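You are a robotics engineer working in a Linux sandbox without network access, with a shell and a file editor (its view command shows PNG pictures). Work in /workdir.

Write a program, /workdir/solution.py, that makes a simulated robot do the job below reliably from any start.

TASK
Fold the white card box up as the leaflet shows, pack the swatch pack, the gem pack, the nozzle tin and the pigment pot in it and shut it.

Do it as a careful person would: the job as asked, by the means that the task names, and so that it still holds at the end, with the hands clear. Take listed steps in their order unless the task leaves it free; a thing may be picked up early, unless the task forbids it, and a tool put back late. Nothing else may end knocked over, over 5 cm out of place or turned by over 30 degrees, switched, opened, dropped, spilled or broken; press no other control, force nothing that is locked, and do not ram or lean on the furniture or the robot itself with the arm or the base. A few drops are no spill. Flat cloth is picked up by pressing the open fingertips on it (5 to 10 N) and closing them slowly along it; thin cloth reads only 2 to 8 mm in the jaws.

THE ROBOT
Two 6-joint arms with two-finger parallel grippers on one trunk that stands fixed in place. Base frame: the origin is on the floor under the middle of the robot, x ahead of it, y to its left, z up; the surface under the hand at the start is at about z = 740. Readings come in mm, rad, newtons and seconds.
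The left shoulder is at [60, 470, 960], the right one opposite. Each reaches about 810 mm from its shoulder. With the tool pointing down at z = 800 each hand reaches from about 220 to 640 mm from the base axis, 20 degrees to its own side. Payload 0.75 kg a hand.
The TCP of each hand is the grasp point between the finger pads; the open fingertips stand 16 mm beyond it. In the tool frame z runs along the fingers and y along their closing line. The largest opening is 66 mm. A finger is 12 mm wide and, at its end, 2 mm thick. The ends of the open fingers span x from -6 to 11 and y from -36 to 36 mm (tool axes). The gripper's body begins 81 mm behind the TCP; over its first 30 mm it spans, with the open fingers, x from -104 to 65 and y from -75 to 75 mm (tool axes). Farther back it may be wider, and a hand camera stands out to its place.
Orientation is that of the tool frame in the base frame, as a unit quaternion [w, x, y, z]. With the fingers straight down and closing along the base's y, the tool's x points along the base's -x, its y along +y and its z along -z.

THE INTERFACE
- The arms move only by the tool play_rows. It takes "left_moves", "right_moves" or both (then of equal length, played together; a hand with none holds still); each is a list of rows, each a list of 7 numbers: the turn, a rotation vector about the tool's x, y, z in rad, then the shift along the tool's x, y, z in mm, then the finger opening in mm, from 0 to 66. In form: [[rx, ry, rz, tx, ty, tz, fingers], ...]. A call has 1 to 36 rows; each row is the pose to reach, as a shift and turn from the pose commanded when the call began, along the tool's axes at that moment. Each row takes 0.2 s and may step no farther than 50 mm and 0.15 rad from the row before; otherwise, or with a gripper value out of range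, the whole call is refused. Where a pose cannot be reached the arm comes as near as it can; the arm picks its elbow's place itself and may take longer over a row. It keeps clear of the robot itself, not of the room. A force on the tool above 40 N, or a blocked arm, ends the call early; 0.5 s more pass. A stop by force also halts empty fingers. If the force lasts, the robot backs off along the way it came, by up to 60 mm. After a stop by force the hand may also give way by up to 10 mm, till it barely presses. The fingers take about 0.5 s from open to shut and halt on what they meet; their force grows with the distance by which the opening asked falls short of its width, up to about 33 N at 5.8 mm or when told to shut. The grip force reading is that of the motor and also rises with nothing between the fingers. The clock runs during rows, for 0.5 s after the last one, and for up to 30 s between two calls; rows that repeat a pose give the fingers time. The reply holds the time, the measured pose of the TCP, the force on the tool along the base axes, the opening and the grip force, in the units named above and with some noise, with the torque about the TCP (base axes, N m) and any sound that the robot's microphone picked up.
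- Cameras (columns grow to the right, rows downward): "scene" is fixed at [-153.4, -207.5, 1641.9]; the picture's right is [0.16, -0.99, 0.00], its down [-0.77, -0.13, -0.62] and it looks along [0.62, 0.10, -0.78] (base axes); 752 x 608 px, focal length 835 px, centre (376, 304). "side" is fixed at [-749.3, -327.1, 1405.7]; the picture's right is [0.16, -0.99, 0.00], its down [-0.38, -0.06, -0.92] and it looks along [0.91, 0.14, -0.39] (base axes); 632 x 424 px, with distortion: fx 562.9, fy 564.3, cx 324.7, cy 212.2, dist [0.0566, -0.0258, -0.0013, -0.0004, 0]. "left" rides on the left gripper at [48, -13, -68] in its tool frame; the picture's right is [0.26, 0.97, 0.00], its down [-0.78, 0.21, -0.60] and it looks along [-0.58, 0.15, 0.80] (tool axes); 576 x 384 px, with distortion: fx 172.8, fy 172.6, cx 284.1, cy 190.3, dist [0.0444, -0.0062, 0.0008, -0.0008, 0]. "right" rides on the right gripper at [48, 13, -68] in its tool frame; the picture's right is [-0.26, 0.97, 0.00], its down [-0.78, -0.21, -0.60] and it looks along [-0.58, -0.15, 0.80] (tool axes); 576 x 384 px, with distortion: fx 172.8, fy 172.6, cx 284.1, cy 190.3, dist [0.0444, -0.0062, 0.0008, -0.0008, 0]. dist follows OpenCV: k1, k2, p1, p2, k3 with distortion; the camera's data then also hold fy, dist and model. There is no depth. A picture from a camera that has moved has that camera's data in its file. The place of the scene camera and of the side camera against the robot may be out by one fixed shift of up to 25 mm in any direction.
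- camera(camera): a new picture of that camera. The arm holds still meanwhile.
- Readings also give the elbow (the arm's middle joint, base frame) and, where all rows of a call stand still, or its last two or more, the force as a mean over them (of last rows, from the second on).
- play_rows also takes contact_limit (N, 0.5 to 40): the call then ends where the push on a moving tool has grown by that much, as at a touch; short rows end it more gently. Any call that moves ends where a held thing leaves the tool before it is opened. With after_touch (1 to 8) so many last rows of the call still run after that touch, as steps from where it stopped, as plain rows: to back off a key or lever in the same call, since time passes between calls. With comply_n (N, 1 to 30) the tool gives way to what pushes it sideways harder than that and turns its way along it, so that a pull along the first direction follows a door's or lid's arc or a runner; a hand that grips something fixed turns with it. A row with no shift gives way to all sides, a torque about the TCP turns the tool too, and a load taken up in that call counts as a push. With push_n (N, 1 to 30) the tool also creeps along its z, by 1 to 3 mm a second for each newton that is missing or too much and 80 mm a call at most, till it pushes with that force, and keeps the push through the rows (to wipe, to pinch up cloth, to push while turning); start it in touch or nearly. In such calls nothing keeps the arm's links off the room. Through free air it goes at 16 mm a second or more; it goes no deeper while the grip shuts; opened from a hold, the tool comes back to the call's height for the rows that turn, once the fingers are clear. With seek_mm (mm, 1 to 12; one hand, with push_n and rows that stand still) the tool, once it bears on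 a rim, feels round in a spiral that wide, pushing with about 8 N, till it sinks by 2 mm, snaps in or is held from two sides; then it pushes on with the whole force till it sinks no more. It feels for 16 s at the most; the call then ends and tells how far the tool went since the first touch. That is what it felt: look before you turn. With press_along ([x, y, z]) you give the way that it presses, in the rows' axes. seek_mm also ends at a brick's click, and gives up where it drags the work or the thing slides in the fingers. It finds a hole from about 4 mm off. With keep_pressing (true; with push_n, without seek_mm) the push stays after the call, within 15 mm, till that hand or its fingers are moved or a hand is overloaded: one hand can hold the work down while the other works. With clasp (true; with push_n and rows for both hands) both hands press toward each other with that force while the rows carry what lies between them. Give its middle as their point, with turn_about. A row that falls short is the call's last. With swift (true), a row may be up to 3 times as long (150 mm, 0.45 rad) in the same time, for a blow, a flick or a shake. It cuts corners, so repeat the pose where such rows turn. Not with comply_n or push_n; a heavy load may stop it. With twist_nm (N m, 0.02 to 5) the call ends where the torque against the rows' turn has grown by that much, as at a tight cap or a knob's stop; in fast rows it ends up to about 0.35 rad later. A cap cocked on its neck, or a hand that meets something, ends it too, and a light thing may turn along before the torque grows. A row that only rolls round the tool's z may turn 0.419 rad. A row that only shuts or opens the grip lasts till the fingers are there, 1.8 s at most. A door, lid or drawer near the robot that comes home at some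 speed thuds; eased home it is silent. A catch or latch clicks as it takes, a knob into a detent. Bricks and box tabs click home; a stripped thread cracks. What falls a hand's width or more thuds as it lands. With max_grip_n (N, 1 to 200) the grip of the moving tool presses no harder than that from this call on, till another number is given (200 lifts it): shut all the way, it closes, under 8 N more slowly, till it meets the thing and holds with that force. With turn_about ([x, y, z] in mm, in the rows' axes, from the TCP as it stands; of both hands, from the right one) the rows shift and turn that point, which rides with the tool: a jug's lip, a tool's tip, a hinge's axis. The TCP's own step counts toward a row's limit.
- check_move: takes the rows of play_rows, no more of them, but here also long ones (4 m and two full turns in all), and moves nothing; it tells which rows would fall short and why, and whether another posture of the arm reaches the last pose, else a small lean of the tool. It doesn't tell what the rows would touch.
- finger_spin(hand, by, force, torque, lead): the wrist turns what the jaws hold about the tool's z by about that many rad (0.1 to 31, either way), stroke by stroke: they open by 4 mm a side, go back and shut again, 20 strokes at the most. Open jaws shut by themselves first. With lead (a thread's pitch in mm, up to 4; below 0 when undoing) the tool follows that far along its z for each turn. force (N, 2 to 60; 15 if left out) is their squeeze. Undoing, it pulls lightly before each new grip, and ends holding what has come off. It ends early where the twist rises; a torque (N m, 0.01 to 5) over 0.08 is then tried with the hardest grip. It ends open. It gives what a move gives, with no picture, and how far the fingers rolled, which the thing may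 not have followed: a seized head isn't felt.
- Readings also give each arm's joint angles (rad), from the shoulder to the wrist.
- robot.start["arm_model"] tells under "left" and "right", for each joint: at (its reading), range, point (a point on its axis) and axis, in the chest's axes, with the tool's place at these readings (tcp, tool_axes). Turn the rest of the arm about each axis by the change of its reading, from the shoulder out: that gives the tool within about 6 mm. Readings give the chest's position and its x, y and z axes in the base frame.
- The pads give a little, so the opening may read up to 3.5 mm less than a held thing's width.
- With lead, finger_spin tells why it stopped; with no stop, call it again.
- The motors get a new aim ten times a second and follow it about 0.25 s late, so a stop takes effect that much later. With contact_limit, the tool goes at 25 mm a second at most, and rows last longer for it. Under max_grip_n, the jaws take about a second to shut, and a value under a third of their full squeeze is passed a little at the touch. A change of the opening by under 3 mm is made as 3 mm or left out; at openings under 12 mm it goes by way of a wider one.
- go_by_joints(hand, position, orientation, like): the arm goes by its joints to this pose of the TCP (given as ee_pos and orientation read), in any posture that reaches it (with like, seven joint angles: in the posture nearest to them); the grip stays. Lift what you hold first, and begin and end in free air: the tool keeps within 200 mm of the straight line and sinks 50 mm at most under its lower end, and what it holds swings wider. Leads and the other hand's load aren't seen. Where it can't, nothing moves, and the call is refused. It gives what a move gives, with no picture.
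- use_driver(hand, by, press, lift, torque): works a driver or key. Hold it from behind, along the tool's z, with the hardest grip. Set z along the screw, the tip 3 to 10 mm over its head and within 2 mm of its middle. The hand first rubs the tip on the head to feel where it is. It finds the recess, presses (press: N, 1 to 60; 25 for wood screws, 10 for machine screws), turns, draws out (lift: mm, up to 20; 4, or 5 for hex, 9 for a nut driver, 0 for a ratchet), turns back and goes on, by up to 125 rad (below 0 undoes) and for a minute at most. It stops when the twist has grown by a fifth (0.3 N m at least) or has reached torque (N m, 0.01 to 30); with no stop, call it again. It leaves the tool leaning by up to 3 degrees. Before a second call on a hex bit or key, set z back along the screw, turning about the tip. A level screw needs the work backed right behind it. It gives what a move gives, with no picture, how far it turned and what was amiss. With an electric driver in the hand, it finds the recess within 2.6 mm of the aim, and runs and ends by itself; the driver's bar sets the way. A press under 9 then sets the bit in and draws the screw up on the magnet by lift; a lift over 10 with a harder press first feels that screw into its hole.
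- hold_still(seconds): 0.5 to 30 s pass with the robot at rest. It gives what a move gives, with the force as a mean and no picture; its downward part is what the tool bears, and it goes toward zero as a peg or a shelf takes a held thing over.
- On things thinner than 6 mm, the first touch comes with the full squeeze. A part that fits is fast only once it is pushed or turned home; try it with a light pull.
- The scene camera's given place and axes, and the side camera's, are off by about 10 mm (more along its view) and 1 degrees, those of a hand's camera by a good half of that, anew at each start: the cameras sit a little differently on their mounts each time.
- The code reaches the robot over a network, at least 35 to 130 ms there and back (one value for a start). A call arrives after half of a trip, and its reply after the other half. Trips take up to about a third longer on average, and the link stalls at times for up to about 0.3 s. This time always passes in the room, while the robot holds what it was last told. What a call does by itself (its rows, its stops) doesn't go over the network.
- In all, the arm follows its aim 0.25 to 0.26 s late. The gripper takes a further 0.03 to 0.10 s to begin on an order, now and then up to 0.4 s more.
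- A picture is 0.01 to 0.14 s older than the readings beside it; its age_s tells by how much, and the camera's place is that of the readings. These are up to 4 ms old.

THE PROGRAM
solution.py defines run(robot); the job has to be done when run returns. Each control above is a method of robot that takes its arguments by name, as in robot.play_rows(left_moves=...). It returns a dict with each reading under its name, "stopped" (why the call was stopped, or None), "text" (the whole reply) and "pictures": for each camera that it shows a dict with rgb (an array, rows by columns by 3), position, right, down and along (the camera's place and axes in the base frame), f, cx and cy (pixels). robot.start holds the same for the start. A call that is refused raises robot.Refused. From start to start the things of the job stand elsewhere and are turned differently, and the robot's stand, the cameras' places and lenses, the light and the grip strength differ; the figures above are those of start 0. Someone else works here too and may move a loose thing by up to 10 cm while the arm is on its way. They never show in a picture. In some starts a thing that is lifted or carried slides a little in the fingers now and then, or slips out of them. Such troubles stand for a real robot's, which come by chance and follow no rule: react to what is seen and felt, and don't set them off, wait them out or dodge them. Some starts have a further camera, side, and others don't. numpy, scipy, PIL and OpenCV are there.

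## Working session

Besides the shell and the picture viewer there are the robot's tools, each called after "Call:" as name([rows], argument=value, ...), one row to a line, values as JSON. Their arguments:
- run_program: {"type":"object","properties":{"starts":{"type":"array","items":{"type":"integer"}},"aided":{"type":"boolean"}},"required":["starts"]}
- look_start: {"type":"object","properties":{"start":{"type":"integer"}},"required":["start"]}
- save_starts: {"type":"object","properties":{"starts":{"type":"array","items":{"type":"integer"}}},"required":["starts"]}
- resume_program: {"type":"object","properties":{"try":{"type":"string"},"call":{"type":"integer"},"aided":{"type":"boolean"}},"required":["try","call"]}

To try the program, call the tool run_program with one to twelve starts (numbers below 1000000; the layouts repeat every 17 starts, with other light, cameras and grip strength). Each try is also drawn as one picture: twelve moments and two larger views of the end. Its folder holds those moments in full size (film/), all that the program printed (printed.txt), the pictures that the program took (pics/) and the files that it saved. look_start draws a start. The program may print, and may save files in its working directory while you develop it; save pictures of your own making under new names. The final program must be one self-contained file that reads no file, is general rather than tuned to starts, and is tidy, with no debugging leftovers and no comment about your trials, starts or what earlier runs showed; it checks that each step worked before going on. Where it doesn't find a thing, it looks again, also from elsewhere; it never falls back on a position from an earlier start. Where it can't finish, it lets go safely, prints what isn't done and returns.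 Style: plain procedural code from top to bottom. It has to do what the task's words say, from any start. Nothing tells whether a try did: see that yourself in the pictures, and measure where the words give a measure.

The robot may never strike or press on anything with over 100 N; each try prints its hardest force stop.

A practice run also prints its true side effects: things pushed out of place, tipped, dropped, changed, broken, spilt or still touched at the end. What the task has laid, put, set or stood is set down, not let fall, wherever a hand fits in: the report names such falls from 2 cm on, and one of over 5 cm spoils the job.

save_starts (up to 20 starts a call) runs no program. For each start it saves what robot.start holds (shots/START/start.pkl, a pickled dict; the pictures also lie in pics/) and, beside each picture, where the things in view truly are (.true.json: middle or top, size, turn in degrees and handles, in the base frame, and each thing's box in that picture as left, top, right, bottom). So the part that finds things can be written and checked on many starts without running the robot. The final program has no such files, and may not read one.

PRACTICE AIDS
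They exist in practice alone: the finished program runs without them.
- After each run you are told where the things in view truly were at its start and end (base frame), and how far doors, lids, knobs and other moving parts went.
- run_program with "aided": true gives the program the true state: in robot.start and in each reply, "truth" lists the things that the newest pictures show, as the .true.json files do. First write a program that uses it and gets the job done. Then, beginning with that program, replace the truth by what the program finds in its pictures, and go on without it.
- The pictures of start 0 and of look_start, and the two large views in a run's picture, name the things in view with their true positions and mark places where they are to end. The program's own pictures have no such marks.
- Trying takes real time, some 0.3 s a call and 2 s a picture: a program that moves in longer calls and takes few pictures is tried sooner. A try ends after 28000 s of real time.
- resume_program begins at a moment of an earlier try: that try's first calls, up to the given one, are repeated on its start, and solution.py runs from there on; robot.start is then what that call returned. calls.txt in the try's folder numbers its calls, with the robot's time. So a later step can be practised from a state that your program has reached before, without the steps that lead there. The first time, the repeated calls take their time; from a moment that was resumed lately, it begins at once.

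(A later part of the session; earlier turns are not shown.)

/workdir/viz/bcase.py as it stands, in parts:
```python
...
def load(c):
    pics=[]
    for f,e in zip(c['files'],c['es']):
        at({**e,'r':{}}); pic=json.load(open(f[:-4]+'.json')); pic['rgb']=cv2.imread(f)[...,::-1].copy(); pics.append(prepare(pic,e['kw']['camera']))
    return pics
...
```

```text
truly, at the start (base frame, mm): white card box middle [436.0, -70.0, 741.0], turned 174.0 degrees; swatch pack middle [414.0, 391.0, 750.0], turned -36.0 degrees; white card box inside top [435.0, -71.0, 743.0], turned 174.0 degrees; gem pack middle [484.0, 255.0, 750.0], turned 94.0 degrees; nozzle tin middle [304.0, 198.0, 750.0], turned -73.0 degrees; pigment pot middle [379.0, 287.0, 751.0], turned 8.0 degrees; white card box right side middle [323.0, -59.0, 741.0], turned to -0.0 degrees (shut 90.0, open 0.0); white card box right front ear middle [333.0, 43.0, 741.0], turned to -0.0 degrees (shut 90.0, open 0.0); white card box front wall middle [446.0, 33.0, 741.0], turned to -0.0 degrees (shut 90.0, open 0.0); white card box right back ear middle [313.0, -161.0, 741.0], turned to 0.0 degrees (shut 90.0, open 0.0); white card box wall top middle [448.0, 63.0, 741.0], turned to -0.0 degrees (shut 90.0, open 0.0); white card box inner wall middle [451.0, 92.0, 741.0], turned to -0.0 degrees (shut 90.0, open 0.0); white card box back wall middle [426.0, -172.0, 741.0], turned to -0.0 degrees (shut 90.0, open 0.0); white card box right lid wing middle [314.0, -263.0, 741.0], turned to 0.0 degrees (shut 90.0, open 0.0); white card box left side middle [548.0, -81.0, 741.0], turned to -0.0 degrees (shut 90.0, open 0.0); white card box left front ear middle [558.0, 22.0, 741.0], turned to -0.0 degrees (shut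 90.0, open 0.0)
truly, at the end (base frame, mm): white card box middle [396.0, -4.0, 741.0], turned 177.0 degrees; swatch pack middle [367.0, -31.0, 753.0], turned 87.0 degrees; white card box inside top [396.0, -5.0, 743.0], turned 177.0 degrees; gem pack middle [430.0, -43.0, 753.0], turned -94.0 degrees; nozzle tin middle [432.0, 22.0, 753.0], turned 5.0 degrees; pigment pot middle [368.0, 32.0, 754.0], turned 120.0 degrees; white card box wall top middle [401.0, 70.0, 795.0], turned to 89.2 degrees (shut 90.0, open 0.0); white card box right front ear middle [343.0, 73.0, 768.0], turned to 89.6 degrees (shut 90.0, open 0.0); white card box front wall middle [401.0, 73.0, 768.0], turned to 89.5 degrees (shut 90.0, open 0.0); white card box right back ear middle [335.0, -74.0, 768.0], turned to 89.4 degrees (shut 90.0, open 0.0); white card box back wall middle [392.0, -81.0, 768.0], turned to 87.6 degrees (shut 90.0, open 0.0); white card box inner wall middle [400.0, 66.0, 768.0], turned to 90.0 degrees (shut 90.0, open 0.0); white card box lid flap middle [400.0, 61.0, 773.0], turned to 87.4 degrees (shut 90.0, open 0.0)
truly, parts that move: white card box right side turns from 90 (shut) to 0 (open) degrees: -0 at the start, -0 to 144 on the way, 89.3 at the end; white card box right front ear turns from 90 (shut) to 0 (open) degrees: -0 at the start, -21.1 to 158.9 on the way, 89.6 at the end; white card box front wall turns from 90 (shut) to 0 (open) degrees: -0 at the start, -0.1 to 91.6 on the way, 89.5 at the end; white card box right back ear turns from 90 (shut) to 0 (open) degrees: 0 at the start, -21.1 to 160.3 on the way, 89.4 at the end; white card box wall top turns from 90 (shut) to 0 (open) degrees: -0 at the start, -0 to 90.6 on the way, 89.2 at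 the end; white card box inner wall turns from 90 (shut) to 0 (open) degrees: -0 at the start, -0.1 to 125.3 on the way, 90 at the end; white card box back wall turns from 90 (shut) to 0 (open) degrees: -0 at the start, -0.1 to 90.5 on the way, 87.6 at the end; white card box right lid wing turns from 90 (shut) to 0 (open) degrees: 0 at the start, 0 to 152.1 on the way, 88 at the end
The box is folded, packed and shut.

start 170: the program ran to its end; ended at 2098 s after 1010 calls; force stops 1, the hardest at 40 N; side effects: none; picture: runs/099_start170/film.png
truly, at the start (base frame, mm): white card box middle [376.0, -154.0, 741.0], turned 130.0 degrees; swatch pack middle [675.0, -155.0, 750.0], turned 0.0 degrees; white card box inside top [374.0, -155.0, 743.0], turned 130.0 degrees; gem pack middle [556.0, 192.0, 750.0], turned 32.0 degrees; nozzle tin middle [426.0, 114.0, 750.0], turned -16.0 degrees; pigment pot middle [614.0, 122.0, 751.0], turned 143.0 degrees; white card box back wall middle [296.0, -220.0, 741.0], turned to -0.0 degrees (shut 90.0, open 0.0); white card box left side middle [448.0, -241.0, 741.0], turned to -0.0 degrees (shut 90.0, open 0.0); white card box front wall middle [455.0, -88.0, 741.0], turned to -0.0 degrees (shut 90.0, open 0.0); white card box left back ear middle [369.0, -307.0, 741.0], turned to 0.0 degrees (shut 90.0, open 0.0); white card box right side middle [303.0, -67.0, 741.0], turned to -0.0 degrees (shut 90.0, open 0.0); white card box wall top middle [478.0, -69.0, 741.0], turned to -0.0 degrees (shut 90.0, open 0.0); white card box left front ear middle [527.0, -176.0, 741.0], turned to -0.0 degrees (shut 90.0, open 0.0); white card box right back ear middle [225.0, -133.0, 741.0], turned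 to 0.0 degrees (shut 90.0, open 0.0); white card box right front ear middle [382.0, -2.0, 741.0], turned to -0.0 degrees (shut 90.0, open 0.0); white card box inner wall middle [501.0, -51.0, 741.0], turned to -0.0 degrees (shut 90.0, open 0.0)
truly, at the end (base frame, mm): white card box middle [346.0, 72.0, 741.0], turned -174.0 degrees; white card box inside top [346.0, 71.0, 743.0], turned -174.0 degrees; gem pack middle [381.0, 45.0, 753.0], turned -88.0 degrees; nozzle tin middle [374.0, 105.0, 753.0], turned -32.0 degrees; pigment pot middle [308.0, 104.0, 754.0], turned -79.0 degrees; box leaflet middle [524.0, -460.0, 873.0], turned -154.0 degrees; white card box wall top middle [338.0, 146.0, 794.0], turned to 91.2 degrees (shut 90.0, open 0.0); white card box front wall middle [337.0, 149.0, 768.0], turned to 89.5 degrees (shut 90.0, open 0.0); white card box inner wall middle [338.0, 142.0, 768.0], turned to 88.0 degrees (shut 90.0, open 0.0); white card box left front ear middle [395.0, 152.0, 768.0], turned to 89.6 degrees (shut 90.0, open 0.0); white card box lid flap middle [339.0, 137.0, 769.0], turned to 86.3 degrees (shut 90.0, open 0.0); white card box right front ear middle [281.0, 139.0, 768.0], turned to 89.6 degrees (shut 90.0, open 0.0); white card box lid middle [346.0, 66.0, 793.0], turned to 93.5 degrees (shut 90.0, open 0.0); white card box left lid wing middle [428.0, 77.0, 773.0], turned to 88.1 degrees (shut 90.0, open 0.0); white card box right lid wing middle [264.0, 60.0, 773.0], turned to 88.0 degrees (shut 90.0, open 0.0); white card box left side middle [432.0, 82.0, 768.0], turned to 89.5 degrees (shut 90.0, open 0.0)
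truly, parts that move: white card box back wall turns from 90 (shut) to 0 (open) degrees: -0 at the start, -2.5 to 90.5 on the way, 87.8 at the end; white card box left side turns from 90 (shut) to 0 (open) degrees: -0 at the start, -0 to 136.6 on the way, 89.5 at the end; white card box front wall turns from 90 (shut) to 0 (open) degrees: -0 at the start, -2.8 to 92.2 on the way, 89.5 at the end; white card box left back ear turns from 90 (shut) to 0 (open) degrees: 0 at the start, -4.1 to 160.6 on the way, 89.6 at the end; white card box right side turns from 90 (shut) to 0 (open) degrees: -0 at the start, -0 to 141.9 on the way, 89.4 at the end; white card box wall top turns from 90 (shut) to 0 (open) degrees: -0 at the start, -0.2 to 91.6 on the way, 91.2 at the end; white card box left front ear turns from 90 (shut) to 0 (open) degrees: -0 at the start, -4.1 to 162.1 on the way, 89.6 at the end; white card box right back ear turns from 90 (shut) to 0 (open) degrees: 0 at the start, -15 to 161.4 on the way, 89.5 at the end
Trying again: stopped in row 12 (left hand): the force on the tool passed its limit at 40 N (the readings are from after the stop); the commanded pose is now the measured one
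Trying again: the jaws have lost the edge of the inner wall
Trying again: the tabs did not click
Trying again: the jaws have lost the edge of the inner wall
The box is folded, packed and shut.

start 171: the program ran to its end; ended at 1700 s after 832 calls; force stops 0; side effects: none; picture: runs/099_start171/film.png
truly, at the start (base frame, mm): white card box middle [295.0, -124.0, 741.0], turned 122.0 degrees; swatch pack middle [549.0, 33.0, 750.0], turned -81.0 degrees; white card box inside top [294.0, -125.0, 743.0], turned 122.0 degrees; gem pack middle [694.0, 204.0, 750.0], turned -44.0 degrees; nozzle tin middle [624.0, 91.0, 750.0], turned 75.0 degrees; pigment pot middle [484.0, 101.0, 751.0], turned -91.0 degrees; white card box right side middle [235.0, -28.0, 741.0], turned to -0.0 degrees (shut 90.0, open 0.0); white card box right front ear middle [322.0, 26.0, 741.0], turned to -0.0 degrees (shut 90.0, open 0.0); white card box front wall middle [383.0, -69.0, 741.0], turned to -0.0 degrees (shut 90.0, open 0.0); white card box back wall middle [208.0, -179.0, 741.0], turned to -0.0 degrees (shut 90.0, open 0.0); white card box right back ear middle [148.0, -83.0, 741.0], turned to 0.0 degrees (shut 90.0, open 0.0); white card box wall top middle [408.0, -53.0, 741.0], turned to -0.0 degrees (shut 90.0, open 0.0); white card box left side middle [356.0, -220.0, 741.0], turned to -0.0 degrees (shut 90.0, open 0.0); white card box inner wall middle [433.0, -38.0, 741.0], turned to -0.0 degrees (shut 90.0, open 0.0); white card box left front ear middle [442.0, -165.0, 741.0], turned to -0.0 degrees (shut 90.0, open 0.0); white card box left back ear middle [269.0, -274.0, 741.0], turned to 0.0 degrees (shut 90.0, open 0.0)
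truly, at the end (base frame, mm): white card box middle [409.0, 29.0, 741.0], turned 168.0 degrees; swatch pack middle [370.0, 11.0, 753.0], turned -104.0 degrees; white card box inside top [409.0, 28.0, 743.0], turned 168.0 degrees; gem pack middle [435.0, -11.0, 753.0], turned -102.0 degrees; nozzle tin middle [444.0, 52.0, 753.0], turned -8.0 degrees; pigment pot middle [383.0, 69.0, 754.0], turned -101.0 degrees; box leaflet middle [564.0, -345.0, 873.0], turned -142.0 degrees; white card box wall top middle [424.0, 101.0, 794.0], turned to 91.7 degrees (shut 90.0, open 0.0); white card box right front ear middle [368.0, 113.0, 768.0], turned to 89.6 degrees (shut 90.0, open 0.0); white card box front wall middle [425.0, 104.0, 768.0], turned to 89.5 degrees (shut 90.0, open 0.0); white card box inner wall middle [424.0, 98.0, 768.0], turned to 87.5 degrees (shut 90.0, open 0.0); white card box lid flap middle [423.0, 93.0, 770.0], turned to 86.6 degrees (shut 90.0, open 0.0)
truly, parts that move: white card box right side turns from 90 (shut) to 0 (open) degrees: -0 at the start, -0 to 142.9 on the way, 89.6 at the end; white card box right front ear turns from 90 (shut) to 0 (open) degrees: -0 at the start, -18.4 to 161 on the way, 89.6 at the end; white card box front wall turns from 90 (shut) to 0 (open) degrees: -0 at the start, -0.1 to 93.7 on the way, 89.5 at the end; white card box back wall turns from 90 (shut) to 0 (open) degrees: -0 at the start, -0.1 to 90.5 on the way, 87.7 at the end; white card box right back ear turns from 90 (shut) to 0 (open) degrees: 0 at the start, -18.3 to 155.5 on the way, 89.5 at the end; white card box wall top turns from 90 (shut) to 0 (open) degrees: -0 at the start, -0.2 to 92.7 on the way, 91.7 at the end; white card box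 left side turns from 90 (shut) to 0 (open) degrees: -0 at the start, -0 to 140.2 on the way, 89.6 at the end; white card box inner wall turns from 90 (shut) to 0 (open) degrees: -0 at the start, -0 to 122.1 on the way, 87.5 at the end
Trying again: the jaws have lost the edge of the right lid wing
The box is folded, packed and shut.
```

```bash
cd /workdir; cmp solution.py old/solution_098.py && echo same; ls runs/099_start165 runs/099_start165/film; ls runs/099_start165/pics | tail -40 | tr '\n' ' '; tail -90 runs/099_start165/calls.txt | tr '\n' ';' | cut -c1-3000
```

```text
same
runs/099_start165:
calls.txt
film
film.png
pics
printed.txt
solution.py

runs/099_start165/film:
00_0s.png
01_70s.png
02_117s.png
03_191s.png
04_305s.png
05_431s.png
06_604s.png
07_837s.png
08_1101s.png
09_1358s.png
10_1589s.png
11_1810s.png
842_left.json 842_left.png 844_left.json 844_left.png 872_left.json 872_left.png 875_right.json 875_right.png 878_right.json 878_right.png 881_left.json 881_left.png 883_left.json 883_left.png 885_left.json 885_left.png 888_right.json 888_right.png 890_right.json 890_right.png 892_right.json 892_right.png 895_right.json 895_right.png 897_right.json 897_right.png 900_right.json 900_right.png 904_left.json 904_left.png 906_left.json 906_left.png 908_left.json 908_left.png 911_right.json 911_right.png 913_right.json 913_right.png 915_right.json 915_right.png 768 1564.6 s camera;769 1570.7 s play_rows;770 1570.8 s camera;771 1572.2 s play_rows;772 1574.0 s play_rows;773 1575.3 s play_rows;774 1576.9 s play_rows;775 1579.8 s play_rows;776 1581.0 s play_rows;777 1582.6 s play_rows;778 1589.3 s play_rows;779 1589.4 s camera;780 1590.9 s play_rows;781 1593.1 s play_rows;782 1593.8 s play_rows;783 1595.0 s play_rows;784 1596.5 s play_rows;785 1599.9 s play_rows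;786 1599.9 s camera;787 1603.5 s play_rows;788 1603.5 s camera;789 1604.9 s play_rows;790 1606.3 s play_rows;791 1607.6 s play_rows;792 1608.4 s play_rows;793 1610.9 s hold_still;794 1611.7 s play_rows;795 1615.9 s play_rows;796 1623.6 s play_rows;797 1624.9 s play_rows;798 1628.2 s play_rows;799 1629.0 s play_rows;800 1633.7 s play_rows;801 1635.0 s play_rows;802 1639.6 s play_rows;803 1642.5 s play_rows;804 1643.9 s play_rows;805 1644.6 s play_rows;806 1646.5 s play_rows;807 1647.2 s play_rows;808 1649.0 s play_rows;809 1650.3 s play_rows;810 1651.5 s play_rows;811 1652.8 s play_rows;812 1653.8 s go_by_joints;813 1659.0 s play_rows;814 1659.8 s go_by_joints;815 1661.5 s play_rows;816 1661.5 s camera;817 1664.1 s play_rows;818 1666.1 s play_rows;819 1666.1 s camera;820 1677.3 s play_rows;821 1677.3 s camera;822 1710.2 s play_rows;823 1711.5 s play_rows;824 1711.6 s camera;825 1713.0 s play_rows;826 1713.0 s camera;827 1714.4 s play_rows;828 1714.5 s camera;829 1716.5 s play_rows;830 1717.8 s play_rows;831 1717.9 s camera;832 1719.3 s play_rows;833 1719.3 s camera;834 1720.7 s play_rows;835 1720.8 s camera;836 1751.5 s go_by_joints;837 1754.1 s play_rows;838 1754.2 s camera;839 1755.8 s play_rows;840 1755.8 s camera;841 1766.4 s play_rows;842 1766.4 s camera;843 1798.8 s play_rows;844 1799.5 s go_by_joints;845 1800.9 s play_rows;846 1801.0 s camera;847 1802.4 s play_rows;848 1802.4 s camera;849 1803.8 s play_rows;850 1803.8 s camera;851 1805.8 s play_rows;852 1807.2 s play_rows;853 1807.2 s camera;854 1808.7 s play_rows;855 1808.7 s camera;856 1810.1 s play_rows;857 1810.1 s camera;
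```

View /workdir/runs/099_start165/film.png

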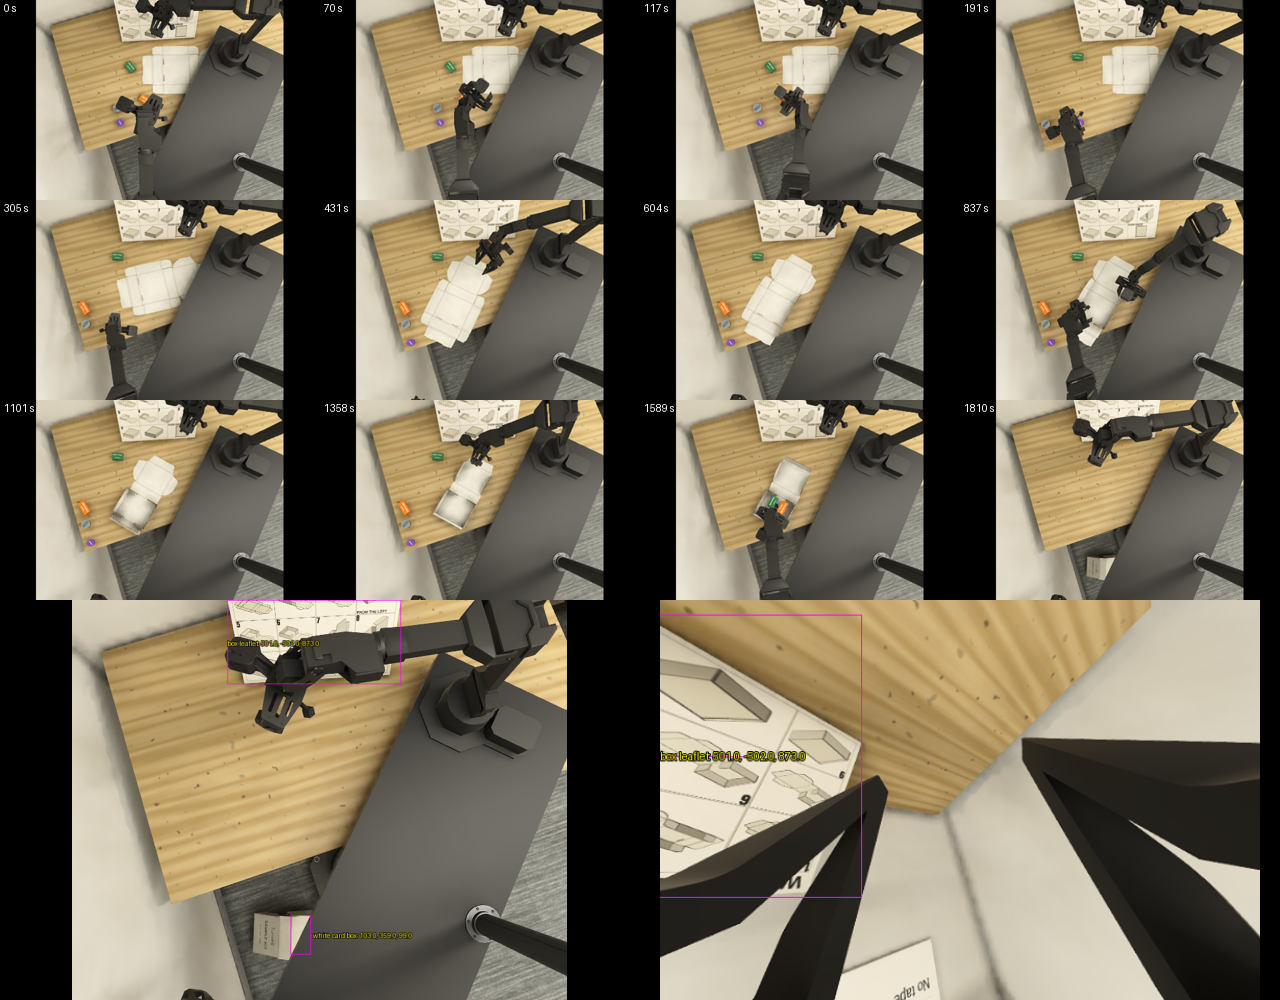

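```bash
cd /workdir && cat src/fold.py
```

```text
# ---------------------------------------------------------------- folding

TILTS = (-40, -30, -20, -10, 0, 10, 20, 30, 40)
FRONT = ('front wall', 'wall top', 'inner wall')
SIDES = ('right side', 'left side')
WINGS = ('right lid wing', 'left lid wing')
EARS = ('right front ear', 'left front ear', 'right back ear', 'left back ear')
SHUT = {'back wall': 88.0, 'lid': 92.0, 'lid flap': 87.0}
PIN = 22
ROLL = {21: (-11, 99, 55, 66), 45: (-26, 88, 50, 59), 68: (-34, 73, 37, 53), 88: (-33, 59, 26, 46), 100: (-28, 49, 15, 38),
        115: (-27, 40, 8, 36), 130: (-25, 30, 4, 32), 150: (-18, 20, 0, 23), 170: (-11, 14, 0, 14)}


def pinned(F, way, pin, roll, width):
    """The tool pose with the inner fingertip on the card, `pin` mm inside of a crease, and the hand rolled inward."""
    tilt, flip, w = way
    return F @ on_tip(stance(tilt, -roll, flip), [-pin, w, CARD / 2 - 1], -flip * width / 2)


def plan_pin(name, rows, tilts):
    """A posture for rows of (pin, roll, opening) at a crease."""
    F, rim, options = crease_frame(name), PANELS[name].rim, []
    span = rim[rim[:, 0] > PANELS[name].length - 4, 1].max()
    for way in product(tilts, (1, -1), span * np.linspace(-0.8, 0.8, 7)):
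        poses = [shift(UP) @ pinned(F, way, *row) for row in rows]
        widths = [row[2] for row in rows[:1] + rows]
        options += [option(h, [shift(70 * UP) @ poses[0]] + poses, widths, abs(way[0]) / 40 + abs(way[2]) / span / 4, way=way) for h in SIDE]
    level = [n for n in family([name]) if n == name or S.ang[n] < 45]
    return best(options, np.concatenate([raised_dots(without=level), room_dots()]), 'fold the ' + name)


def pin_down(name, rows, tilts, force=PIN):
    """Press the inner fingertip down by a crease; gives the hand and its pose for any (pin, roll, opening)."""
    o = fitted(lambda: plan_pin(name, rows, tilts))
    F = crease_frame(name)
    park(OTHER[o.hand])
    press(o, force)
    return o.hand, lambda *row: pinned(F, o.way, *row)


def nip_up(name, passes, top=46):
    """Raise a panel with one hand: one fingertip pins the crease, the other finger nips the edge, and the hand rolls."""
    length, flat = PANELS[name].length, S.ang[name] < 12
    wide = min(length + 12, 66)
    h, at = pin_down(name, [(6, -3, wide), (3, top / 2, length), (3, top, length - 12)], (-12, -6, 0, 6, 12), 1 if flat else PIN)
    if flat:
        move(h, at(8, -3, length + 5), 2, length + 5, max_grip_n=200)
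        lean(h, -PIN * UP)
    for again in range(passes):
        move(h, at(3, 0 if again else -3, length * np.cos(np.radians(S.ang[name]))), 4, 0, max_grip_n=11)
        lean(h, -PIN * UP)
        if flat and not again:
            move(h, at(3, 1, length), 0.5)
        width = S.reading[h + '_grip_width']
        move(h, [at(3, top * k / 3, max(width - 2, 10)) for k in (1, 2, 3)], 5)
        wait(2)
        if flat and not again and S.reading[h + '_grip_width'] < length / 2:
            raise Trouble('the jaws have lost the edge of the ' + name)
        S.ang[name] = 0.55 * (S.ang[name] + top)
        S.arm[h].push = -12 * UP
        move(h, [at(3, top * 2 / 3, (width + wide) / 2), at(3, top / 3, wide), at(3, 0, wide)], 7, [(width + wide) / 2, wide, wide])
    lift_off(h)


def lay_over(name, top):
    """Pin the card well inside of a raised panel and close the jaws, which lays the panel over toward the angle `top`."""
    length = PANELS[name].length
    pin = min(60 - length * np.cos(np.radians(S.ang[name])), length + 5)
    roll = np.interp(top, [90, 130], [6, 26 + 9 * (pin < 40)])
    r = np.radians(roll)
    a = min(np.radians(top), np.pi / 2 + r + np.arcsin(min(pin * np.cos(r) / length, 1)))
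    end = (1.5 + pin * np.sin(a) - 1.5 * np.cos(a)) / np.sin(a - r)
    rows = [(pin, 0, 66), (pin, roll / 2, max(59, end)), (pin, roll, max(47, end)), (pin, roll, (max(47, end) + end) / 2), (pin, roll, end)]
    h, at = pin_down(name, rows, TILTS)
    move(h, [at(*row) for row in rows[1:]], 3, [row[2] - 1.5 for row in rows[1:]], max_grip_n=200 if top > 100 else 7)
    wait(3)
    lean(h, -8 * UP)
    move(h, [at(*row) for row in rows[-2::-1]], 5, [row[2] for row in rows[-2::-1]])
    S.ang[name] = max(0.58 * np.degrees(a), S.ang[name])
    lift_off(h)


def stand_up(name, least, top):
    """Work a panel till it stays at the angle `least` or more, laying it over a little farther each time."""
    tops = iter(range(top, 360, 5))

    def work():
        if S.ang[name] < 53:
            nip_up(name, 3 if S.ang[name] < 20 else 2 if S.ang[name] < 38 else 1)
        else:
            lay_over(name, next(tops))
    persist(lambda: S.ang[name] >= least, work, {name: (0, 102)}, 'the %s does not stay up' % name, 11)


def plan_held(names, options, shapes, what):
    """How one hand may take panels through a row of shapes while the other holds the base down."""
    swept = [raised_dots(a) for a in shapes]
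    workers = ranked(options, [np.concatenate([raised_dots(a, without=names), room_dots()]) for a in shapes], swept)
    spots = BASE_SPOTS * bool(workers)
    around = np.unique(np.concatenate(swept + [room_dots()]).round(), axis=0)
    return best_pair(workers, ranked(holds(spots, (60, 26), frames(S.B, S.ang)[names[0]][:3, 3]), around), what)


def hold_for(worker, holder):
    """Put the holding hand down on the base and bring the working hand to its start."""
    park(worker.hand)
    press(holder, 21)
    travel(worker.hand, worker.T[0], worker.width[0])
    arrive(worker, 3)
    return worker.hand, worker


def plan_ear(name):
    F = crease_frame(name)
    out, inward = F[:3, 0], unit(F[:3, 2] * [1, 1, 0])
    G = pose(np.array([-inward, np.cross(UP, -inward), UP]).T, apply(F, [0, -27 * np.sign(F[2, 1]), 0]) + 7 * UP)
    sense = np.sign(out @ G[:3, 1])
    steps = np.r_[S.ang[name], S.ang[name], np.linspace(S.ang[name], 164, 9)]
    a = np.radians(steps)
    clear = np.r_[40, 22, 3 + 5 * np.abs(np.sin(a[2:]))]
    ahead, inside = 42 * np.cos(a) + clear * np.sin(a), 42 * np.sin(a) - clear * np.cos(a)
    path = list(zip(-inside, sense * ahead, np.r_[70, np.zeros(len(steps) - 1)], np.interp(steps, [90, 160], [0, -12])))
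    options = [option(h, [G @ pose(stance(-sense * tilt, slant + more, flip), p) @ shift(-TIP - [0, flip * 23, 0]) for *p, more in path],
                      46, abs(tilt - 25) / 40 + abs(slant - 5) / 30)
               for h, tilt, slant, flip in product(SIDE, (15, 20, 25, 30, 35), (0, 5, 10), (1, -1))]
    return plan_held([name, PANELS[name].parent], options, [{name: a} for a in steps], 'fold the ' + name)


def fold_ear(name):
    """Swing an ear in with the pad of one finger, low down so that the side wall stays upright."""
    h, o = hold_for(*fitted(lambda: plan_ear(name)))
    move(h, o.T[1:], 5)
    wait(3)
    move(h, o.T[9:4:-1], 8)
    S.ang[name] = 85
    S.ang[PANELS[name].parent] = min(S.ang[PANELS[name].parent], 80)
    lift_off(h)
    lift_off(OTHER[h])


def sweeps(F, rows, places, tilts=TILTS):
    """Ways to take a fingertip along rows of (x, z, slant, opening, finger: 1 outer, -1 inner) in the frame of a crease."""
    return [option(h, [F @ on_tip(stance(tilt, slant, flip), [x, w, z], finger * flip * wide / 2) for x, z, slant, wide, finger in rows],
                   [r[3] for r in rows], abs(tilt) / 60 + abs(w) / 150) for h, tilt, flip, w in product(SIDE, tilts, (1, -1), places)]


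def on_inner_wall(angles, r, gap):
    """The spot `r` mm along the inner wall and `gap` mm off its outer face, as (x, z) in the frame of the front wall's crease."""
    return apply(inv(crease_frame('front wall')) @ frames(S.B, {**S.ang, **dict(zip(FRONT, angles))})['inner wall'], [r, 0, -CARD / 2 - gap])[[0, 2]]


def plan_front():
    now = tuple(S.ang[n] for n in FRONT)
    shapes = [np.maximum(a, now) for a in [now] * 3 + [(7, 2, 16), (15, 5, 19), (26, 8, 22), (38, 9, 24), (55, 10, 27), (72, 11, 31), (90, 12, 35)]]
    edges = [on_inner_wall(a, 50.6, -CARD / 2) for a in shapes]
    rows = [(edges[0][0] + 10, z, 12, 66) for z in (70, 1.5)] + [(x - 4, max(z - 13, 1.5), 12, 66) for x, z in edges[2:7]]
    rows += [(*on_inner_wall(a, 36, 0), slant, wide) for a, slant, wide in zip(shapes[7:], (16, 21, 26), (52, 40, 32))]
    options = sweeps(crease_frame('front wall'), [r + (1,) for r in rows], (-10, 0, 10))
    return plan_held(FRONT, options, [dict(zip(FRONT, a)) for a in shapes], 'raise the front wall')


def raise_front():
    """Crease the inner wall, get a finger under its edge and push the front upright with it."""
    if S.ang['front wall'] + S.ang['inner wall'] < 10:
        S.ang.update(zip(FRONT, (0.0, 0.0, 0.0)))
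        nip_up('inner wall', 1, 32)
        look()
        S.ang['inner wall'] = 12.0
    h, o = hold_for(*fitted(plan_front))
    move(h, o.T[1:], 4, o.width[1:])
    wait(3)
    move(h, [o.T[8], o.T[7], shift(35 * S.B[:3, 0]) @ o.T[7]], 10, 66)
    S.ang.update(zip(FRONT, (45, 1, 22)))
    lift_off(h, 50)
    lift_off(OTHER[h])


def front_stands():
    """Whether the front is high enough for the jaws to come down behind the inner wall."""
    return on_inner_wall([S.ang[n] for n in FRONT], 41, 24)[1] > 48


def roll_rows():
    """The inner fingertip's way for the inner wall's bends in ROLL; the outer one keeps the front upright, and raises it if it is creased already."""
    now, top, inner = [S.ang[n] for n in FRONT]
    if top + inner > 70:
        spots = [apply(pitch(a), [38, 0, -3])[[0, 2]] + [-38, 54] for a in np.linspace(min(now, 50), 86, 4)]
        lead = [(x, z, 55, 66) for x, z in [spots[0] + [35, 55], spots[0] + [35, 0]] + spots]
    else:
        spots = [on_inner_wall((a, top, inner), 41, gap) for a, gap in ((now, 24), (now, 3), ((2 * now + 86) / 3, 0), ((now + 2 * 86) / 3, 0))]
        lead = [(x, z, slant, wide) for (x, z), slant, wide in zip([spots[0] + [0, 55]] + spots, (40, 40, 42, 50, 55), (56, 56, 58, 64, 66))]
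    return lead + [row for a, row in ROLL.items() if a > min(top + inner - 10, 60)]


def plan_lock():
    """One hand's roll and pinch of the front, the other's hold on the base meanwhile, and its press on the wall's top."""
    F = crease_frame('front wall')
    around = np.concatenate([raised_dots(without=FRONT + EARS[:2]), room_dots()])
    rolls = ranked(sweeps(F, [r + (-1,) for r in roll_rows()], (-35, -20, 20, 35), (-30, -20, -10, 10, 20, 30)), around)
    presses = []
    for w, way, tilt, roll in product((-62, -48, 48, 62), range(0, 360, 20), (10, 20, 30, 40), (0, 90, 180, 270)):
        R = rz(np.radians(way)) @ stance(tilt, 0, 1) @ rz(np.radians(roll))
        if abs(R[0, 0]) > 0.75 and (roll % 180 or R[0, 0] * R[2, 0] > 0):
            T = S.B @ on_tip(R, [72, w, 58.5])
            presses += [option(h, [T @ shift(-40 * UP), T], 0, tilt / 60) for h in SIDE]
    ends = [option(o.hand, o.T[-1:], 10, score=o.score, whole=o) for o in rolls]
    end, push = best_pair(ends, ranked(presses, room_dots()), 'lock the front wall', 3, (0, 1))
    holders = ranked(holds(BASE_SPOTS, (60, 26), F[:3, 3]), np.concatenate([raised_dots(dict(zip(FRONT, (85, 15, 80)))), room_dots()]))
    return end.whole, best_pair([end.whole], holders, 'roll the front wall')[1], push


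def draw_back(push):
    """Take the fingertips off the top of the wall that the other hand holds; if they stick in its seam, rock them free."""
    g, near = push.hand, push.T[1] @ shift(-15 * UP)
    outward = unit(np.cross(UP, apply(near, TIP) - apply(where(OTHER[g]), TIP))) @ near[:3, :3]
    rocks = [turn(v) for v in (0.45 * outward, -0.5 * UP, 0.5 * UP, [0, 0.35, 0], [0, -0.35, 0])] * 2
    lift_off(g, 8)
    move(g, push.T[0], 16)
    while np.linalg.norm(miss(g)) > 10:
        if not rocks:
            raise Stuck('a fingertip is caught in the front wall')
        R = rocks.pop(0)
        move(g, [near, near @ pose(R, TIP - R @ TIP)], 4)
        move(g, push.T[0], 8)


def lock_front():
    """Roll the inner wall down over the ears, pinch it to the front wall and press on the wall's top till the tabs click."""
    roll, holder, push = fitted(plan_lock)
    h, g = roll.hand, push.hand
    park(h)
    press(holder, 21)
    travel(h, roll.T[0], roll.width[0])
    move(h, roll.T[1], 15)
    settle(h)
    for part, force, below in ((slice(2, -6), 0, 75), (slice(-6, -4), 6, 59), (slice(-4, -2), 10, 56.5), (slice(-2, None), 10, 54)):
        S.arm[h].push = -force * UP
        move(h, roll.T[part], 4, roll.width[part])
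        if apply(inv(S.B) @ where(h), TIP)[2] > below:
            raise Trouble('the inner wall does not go down past the ears')
    set_grip(h, 0)
    wait(3)
    lean(h, -min(17, 31 - 0.65 * miss(h)[2]) * UP)
    for _ in range(30):
        wait(2)
        if S.reading[h + '_grip_width'] < 12:
            break
    else:
        raise Trouble('the inner wall does not fold flat')
    push.T = shift(max(apply(inv(S.B) @ where(h), TIP)[0] - 73, 0) * S.B[:3, 0]) @ push.T
    lean(h, -7 * UP)
    S.ang.update(zip(FRONT, (90, 58, 121)))
    lift_off(g)
    travel(g, push.T[0], 0)
    arrive(push)
    for force, aside in ((25, 0), (29, 0), (30, -2), (30, 2)):
        if S.clicks < 2:
            set_grip(h, 0)
            if aside:
                lift_off(g, 8)
            move(g, shift(aside * S.B[:3, 0] - UP) @ push.T[1], 2.5)
            lean(g, -force * UP)
        for eased in ((7.2, 200), (11, 200), (0, 7)):
            if S.clicks < 2:
                set_grip(h, *eased)
                wait(2)
    set_grip(h, 0)
    draw_back(push)
    park(g)
    lean(h, 0 * UP)
    set_grip(h, 30)
    lift_off(h)
    if S.clicks < 2:
        S.ang.update(zip(FRONT, (55, 33, 68)))
        raise Trouble('the tabs did not click')


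def press_wall():
    """Press the top of the locked front wall level, with the fingertips' edge across it."""
    poses = [(S.B @ pose(R, [70, v, 56.5] - R @ TIP), abs(slant) / 60 + abs(v) / 150) for v, slant, flip in product((0, -40, 40), TILTS, (1, -1))
             for R in [rz(np.pi / 2) @ stance(0, slant, flip)]]
    options = [option(h, [shift(60 * UP) @ T, T], 0, cost) for h in SIDE for T, cost in poses]
    o = best(options, np.concatenate([raised_dots(without=FRONT + EARS[:2]), room_dots()]), 'press the front wall down')
    park(OTHER[o.hand])
    press(o, 29)
    wait(3)
    lift_off(o.hand)


def lid_shape(total):
    back = min(0.62 * total, 90)
    return {'back wall': back, 'lid': total - back}


def plan_raise():
    totals, options = [0, 0, 12, 25, 40, 55, 67, 78], []
    shapes = [lid_shape(t) for t in totals]
    for h, (wing, s), along, flip in product(SIDE, zip(WINGS, (1, -1)), (-15, 0), (1, -1)):
        spots = [apply(frames(S.B, {**S.ang, **a})[wing], [24, s * along, 0]) for a in shapes]
        turns = [S.B[:3, :3] @ ry(np.radians(max(0.3 * t, t - 48))) @ rz(s * np.pi / 2) @ stance(0, -3, flip) for t in totals]
        poses = [pose(R, p - R @ TIP) for R, p in zip(turns, spots)]
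        options.append(option(h, [shift(60 * UP) @ poses[0]] + poses[1:], [30, 30] + [3] * 6))
    return plan_held(('base',) + WINGS, options, shapes, 'raise the lid')


def raise_lid():
    """Take the lid by a wing and lift it, so that it stays well off the table."""
    h, o = hold_for(*fitted(lambda: (plan_shut(22, 0), plan_raise()))[1])
    move(h, o.T[1], 3)
    set_grip(h, 0)
    move(h, o.T[2:], 8)
    wait(3)
    move(h, o.T[[6, 5, 4]], 10)
    set_grip(h, 30)
    move(h, o.T[4] @ shift(-60 * UP), 12)
    S.ang.update({'back wall': 22, 'lid': 0.1})
    lift_off(OTHER[h])


def astride(slope, bend, on_lid, on_flap):
    """Place, tilt and opening that put one fingertip on the lid and the other on its flap (box frame), so far from their corner."""
    F = frames(np.eye(4), {**S.ang, 'back wall': 90, 'lid': 90 - slope, 'lid flap': bend})
    a, b = apply(F['lid'], [PANELS['lid'].length - on_lid, 0, -1.5]), apply(F['lid flap'], [on_flap, 0, -1.5])
    tilt, width = max(np.arctan2(a[2] - b[2], b[0] - a[0]), 0.22), np.linalg.norm(b - a)
    return b - width / 2 * ry(tilt)[:, 0], np.degrees(tilt), width


def plan_push(back, lid):
    """Ways to push the lid over from these angles, and then to back the box; a lid that is creased already is pushed by its hinge."""
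    if lid > 36:
        path = [({'back wall': a}, 10, gap) for a, gap in zip([back] * 3 + list(np.linspace(back, 90, 6)), (45, 45, 20, 6, 0, 0, 0, 0, 0))]
    else:
        path = [(lid_shape(total) if total > back + lid else {'back wall': back}, r, gap) for total, r, gap in
                ((0, 170, 34), (0, 170, 34), (0, 125, 34), (55, 120, 6), (75, 110, 0), (95, 75, 0), (115, 55, 0), (130, 55, 0), (143, 55, 0))]
    spots = [apply(frames(S.B, {**S.ang, **shape})['lid'], [r, 0, -1.5 - gap]) for shape, r, gap in path]
    spots = [spots[0] + 100 * UP] + spots[1:] + list(apply(S.B, [(-80, 0, 95), (-98, 0, 68), (-92, 0, 43), (-81.6, 0, 43)]))
    shapes, options = [shape for shape, _, _ in path + path[-1:] * 4], []
    for h, tilt, flip in product(SIDE, (45, 55), (1, -1)):
        turns = [S.B[:3, :3] @ ry(-np.radians(tilt if k < 5 else 55)) @ rz(np.pi / 2) @ stance(0, 0, flip) for k in range(len(spots))]
        options.append(option(h, [pose(R, p - R @ TIP) for R, p in zip(turns, spots)], [0] * 10 + [25, 50, 50]))
    return ranked(options, [np.concatenate([raised_dots(a, without=('lid', 'lid flap', 'back wall')), room_dots()]) for a in shapes],
                  [raised_dots(a) for a in shapes])


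def plan_shut(back, lid):
    """One hand's push on the lid, the other's hold on the front wall meanwhile, and its tuck of the flap (the last pose lets the flap go)."""
    def on_lid(slope, tilt, width):
        rear = apply(frames(np.eye(4), {**S.ang, 'back wall': 90, 'lid': 90 - slope})['lid'], [125, 0, -1.5])
        return rear + width / 2 * ry(np.radians(tilt))[:, 0], tilt, width
    holders, tucks, rest = [], [], np.clip(S.ang['lid flap'], 55, 85)
    for h, way, flip in product(SIDE, (-20, 0, 20), (1, -1)):
        T = S.B @ on_tip(rz(np.radians(way)) @ stance(0, 40, flip), [70.5, 0, 56.5])
        holders.append(option(h, [shift(50 * UP) @ T, T], 0, abs(way) / 40))
    push, hold = best_pair(plan_push(back, lid), ranked(holders, room_dots()), 'shut the lid')
    rows = [astride(*r) for r in ((44, rest, 18, 32), (32, rest, 18, 32), (31, 90, 18, 32), (28, 108, 18, 31), (19, 108, 18, 30), (13.5, 106, 18, 26))]
    rows += [on_lid(*r) for r in ((13, 30, 36), (12, 16, 48), (6, 10, 48), (0, 10, 48), (32, 6, 66))]
    for flip, tilt in product((1, -1), (-15, 0, 15)):
        poses = [S.B @ pose(stance(tilt, t, flip), p - stance(tilt, t, flip) @ TIP) for p, t, _ in rows]
        tucks.append(option(hold.hand, [poses[0] @ shift(-40 * UP)] + poses, [r[2] for r in rows[:1] + rows], abs(tilt) / 20))
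    return push, hold, best_pair(ranked(tucks, room_dots()), [option(push.hand, push.T[8:9], 0, score=0)], 'tuck the flap')[0]


def tuck_flap(tuck):
    """Bend the flap in and lower the lid; jaws that stay too wide are on the flap's edge, and take it anew."""
    g, h, ahead = tuck.hand, OTHER[tuck.hand], S.B[:3, 0]
    for _ in range(3):
        for k, force in enumerate((3, 5, 5, 5, 2, 0, 0, 0), 3):
            S.arm[h].push, S.arm[g].push = force * ahead, -force * ahead
            play({h: [S.arm[h].aim]})
            move(g, tuck.T[k], 3, tuck.width[k])
            if k < 7 and S.reading[g + '_grip_width'] > tuck.width[k] + 6:
                break
        else:
            return
        S.arm[h].push, S.arm[g].push = np.zeros(3), np.zeros(3)
        play({h: [S.arm[h].aim]})
        set_grip(g, 60)
        move(g, tuck.T[-1], 4, tuck.width[-1])
        move(g, tuck.T[2], 3, tuck.width[2])
    raise Trouble('the flap does not go in')


def shut_lid():
    """One hand pushes the lid over and then backs the box; the other holds the front wall, then tucks the flap in and presses the lid home."""
    push, hold, tuck = fitted(lambda: plan_shut(S.ang['back wall'], S.ang['lid']))
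    h, g, ahead = push.hand, hold.hand, S.B[:3, 0]
    park(h)
    press(hold, 29)
    wait(2)
    lean(g, -23 * UP)
    travel(h, push.T[0], 0)
    move(h, push.T[1:6], 10)
    move(h, push.T[6:9], 6)
    lean(h, -5 * UP * (S.ang['lid'] > 36))
    S.ang.update({'back wall': 55, 'lid': 30})
    S.arm[g].push = np.zeros(3)
    move(g, [shift(8 * UP) @ hold.T[1], shift(45 * ahead + 25 * UP) @ hold.T[1], shift(45 * ahead) @ tuck.T[0], tuck.T[0]], 14, [0, 0, 50, tuck.width[0]])
    settle(g)
    move(g, tuck.T[1:3], 4, tuck.width[1:3])
    S.arm[h].push = np.zeros(3)
    move(h, push.T[9:12], 10, push.width[9:12])
    move(h, push.T[12], 3)
    tuck_flap(tuck)
    wait(4)
    S.ang.update(SHUT)
    move(h, push.T[[11, 10]], 10)
    lift_off(g, 90)
    lift_off(h)


def press_lid():
    """Press the tucked lid down by its front edge, feeling its height, till it lies flush with the walls."""
    spots = [(48, v, PANELS['back wall'].length + CARD) for v in (0, -20, 20)]
    o = fitted(lambda: best(holds(spots, [0]), room_dots(), 'press the lid down'))
    h, flush = o.hand, o.T[1][2, 3]
    park(OTHER[h])
    travel(h, o.T[0], 0)
    arrive(o, 35)
    for _ in range(10):
        over = where(h)[2, 3] - flush
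        if over > 0 and aimed(h)[2, 3] > flush - 22:
            move(h, shift(-min(over + 1.5, 14) * UP) @ aimed(h), 2.5)
    wait(3)
    if where(h)[2, 3] > flush + 3:
        raise Trouble('the lid does not go all the way down')
    S.ang.update(SHUT)
    lift_off(h, 90)
```

```bash
cd /workdir; ls -ld --time-style=full-iso runs/098_start148 runs/099_start160 runs/099_start165 runs/099_start171 | cut -c30-; cat viz/mont.py; python3 - <<'E'
import cv2,glob,re,json,numpy as np
fs=sorted(glob.glob('/workdir/runs/099_start165/pics/*.png'),key=lambda f:int(re.search(r'(\d+)_\w+.png',f)[1]))[-20:-8]
ims=[]
for f in fs:
    im=cv2.imread(f); j=json.load(open(f[:-4]+'.json')); cv2.putText(im,f.split('/')[-1]+' '+str(np.round(j['position']).astype(int)),(4,22),0,.6,(0,0,255),2); ims.append(cv2.resize(im,(480,320)))
cv2.imwrite('/tmp/m165.png',np.vstack([np.hstack(ims[i:i+3]) for i in range(0,12,3)]))
E
```

```text
 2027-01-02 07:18:10.018254468 +0000 runs/098_start148
 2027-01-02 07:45:41.418183919 +0000 runs/099_start160
 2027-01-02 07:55:18.966159245 +0000 runs/099_start165
 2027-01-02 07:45:40.122183974 +0000 runs/099_start171
import pickle, numpy as np, cv2, sys
def mont(ims, cols, w, h):
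    rows=(len(ims)+cols-1)//cols
    M=np.zeros((rows*h,cols*w,3),np.uint8)
    for i,im in enumerate(ims):
        s=min(w/im.shape[1],h/im.shape[0])
        r=cv2.resize(im,None,fx=s,fy=s,interpolation=cv2.INTER_AREA if s<1 else cv2.INTER_CUBIC)[:h,:w]
        M[(i//cols)*h:(i//cols)*h+r.shape[0],(i%cols)*w:(i%cols)*w+r.shape[1]]=r
    return M
if __name__=='__main__':
    for k,rg in enumerate([range(1,7),range(7,13),range(13,17)]):
        ims=[]
        for s in rg:
            d=pickle.load(open(f'shots/{s}/start.pkl','rb'))
            im=d['pictures']['scene']['rgb'][...,::-1].copy()
            cv2.putText(im,str(s),(10,30),0,1,(0,0,255),2)
            ims.append(im)
        cv2.imwrite(f'viz/scene{k}.png',mont(ims,3,660,534))
```

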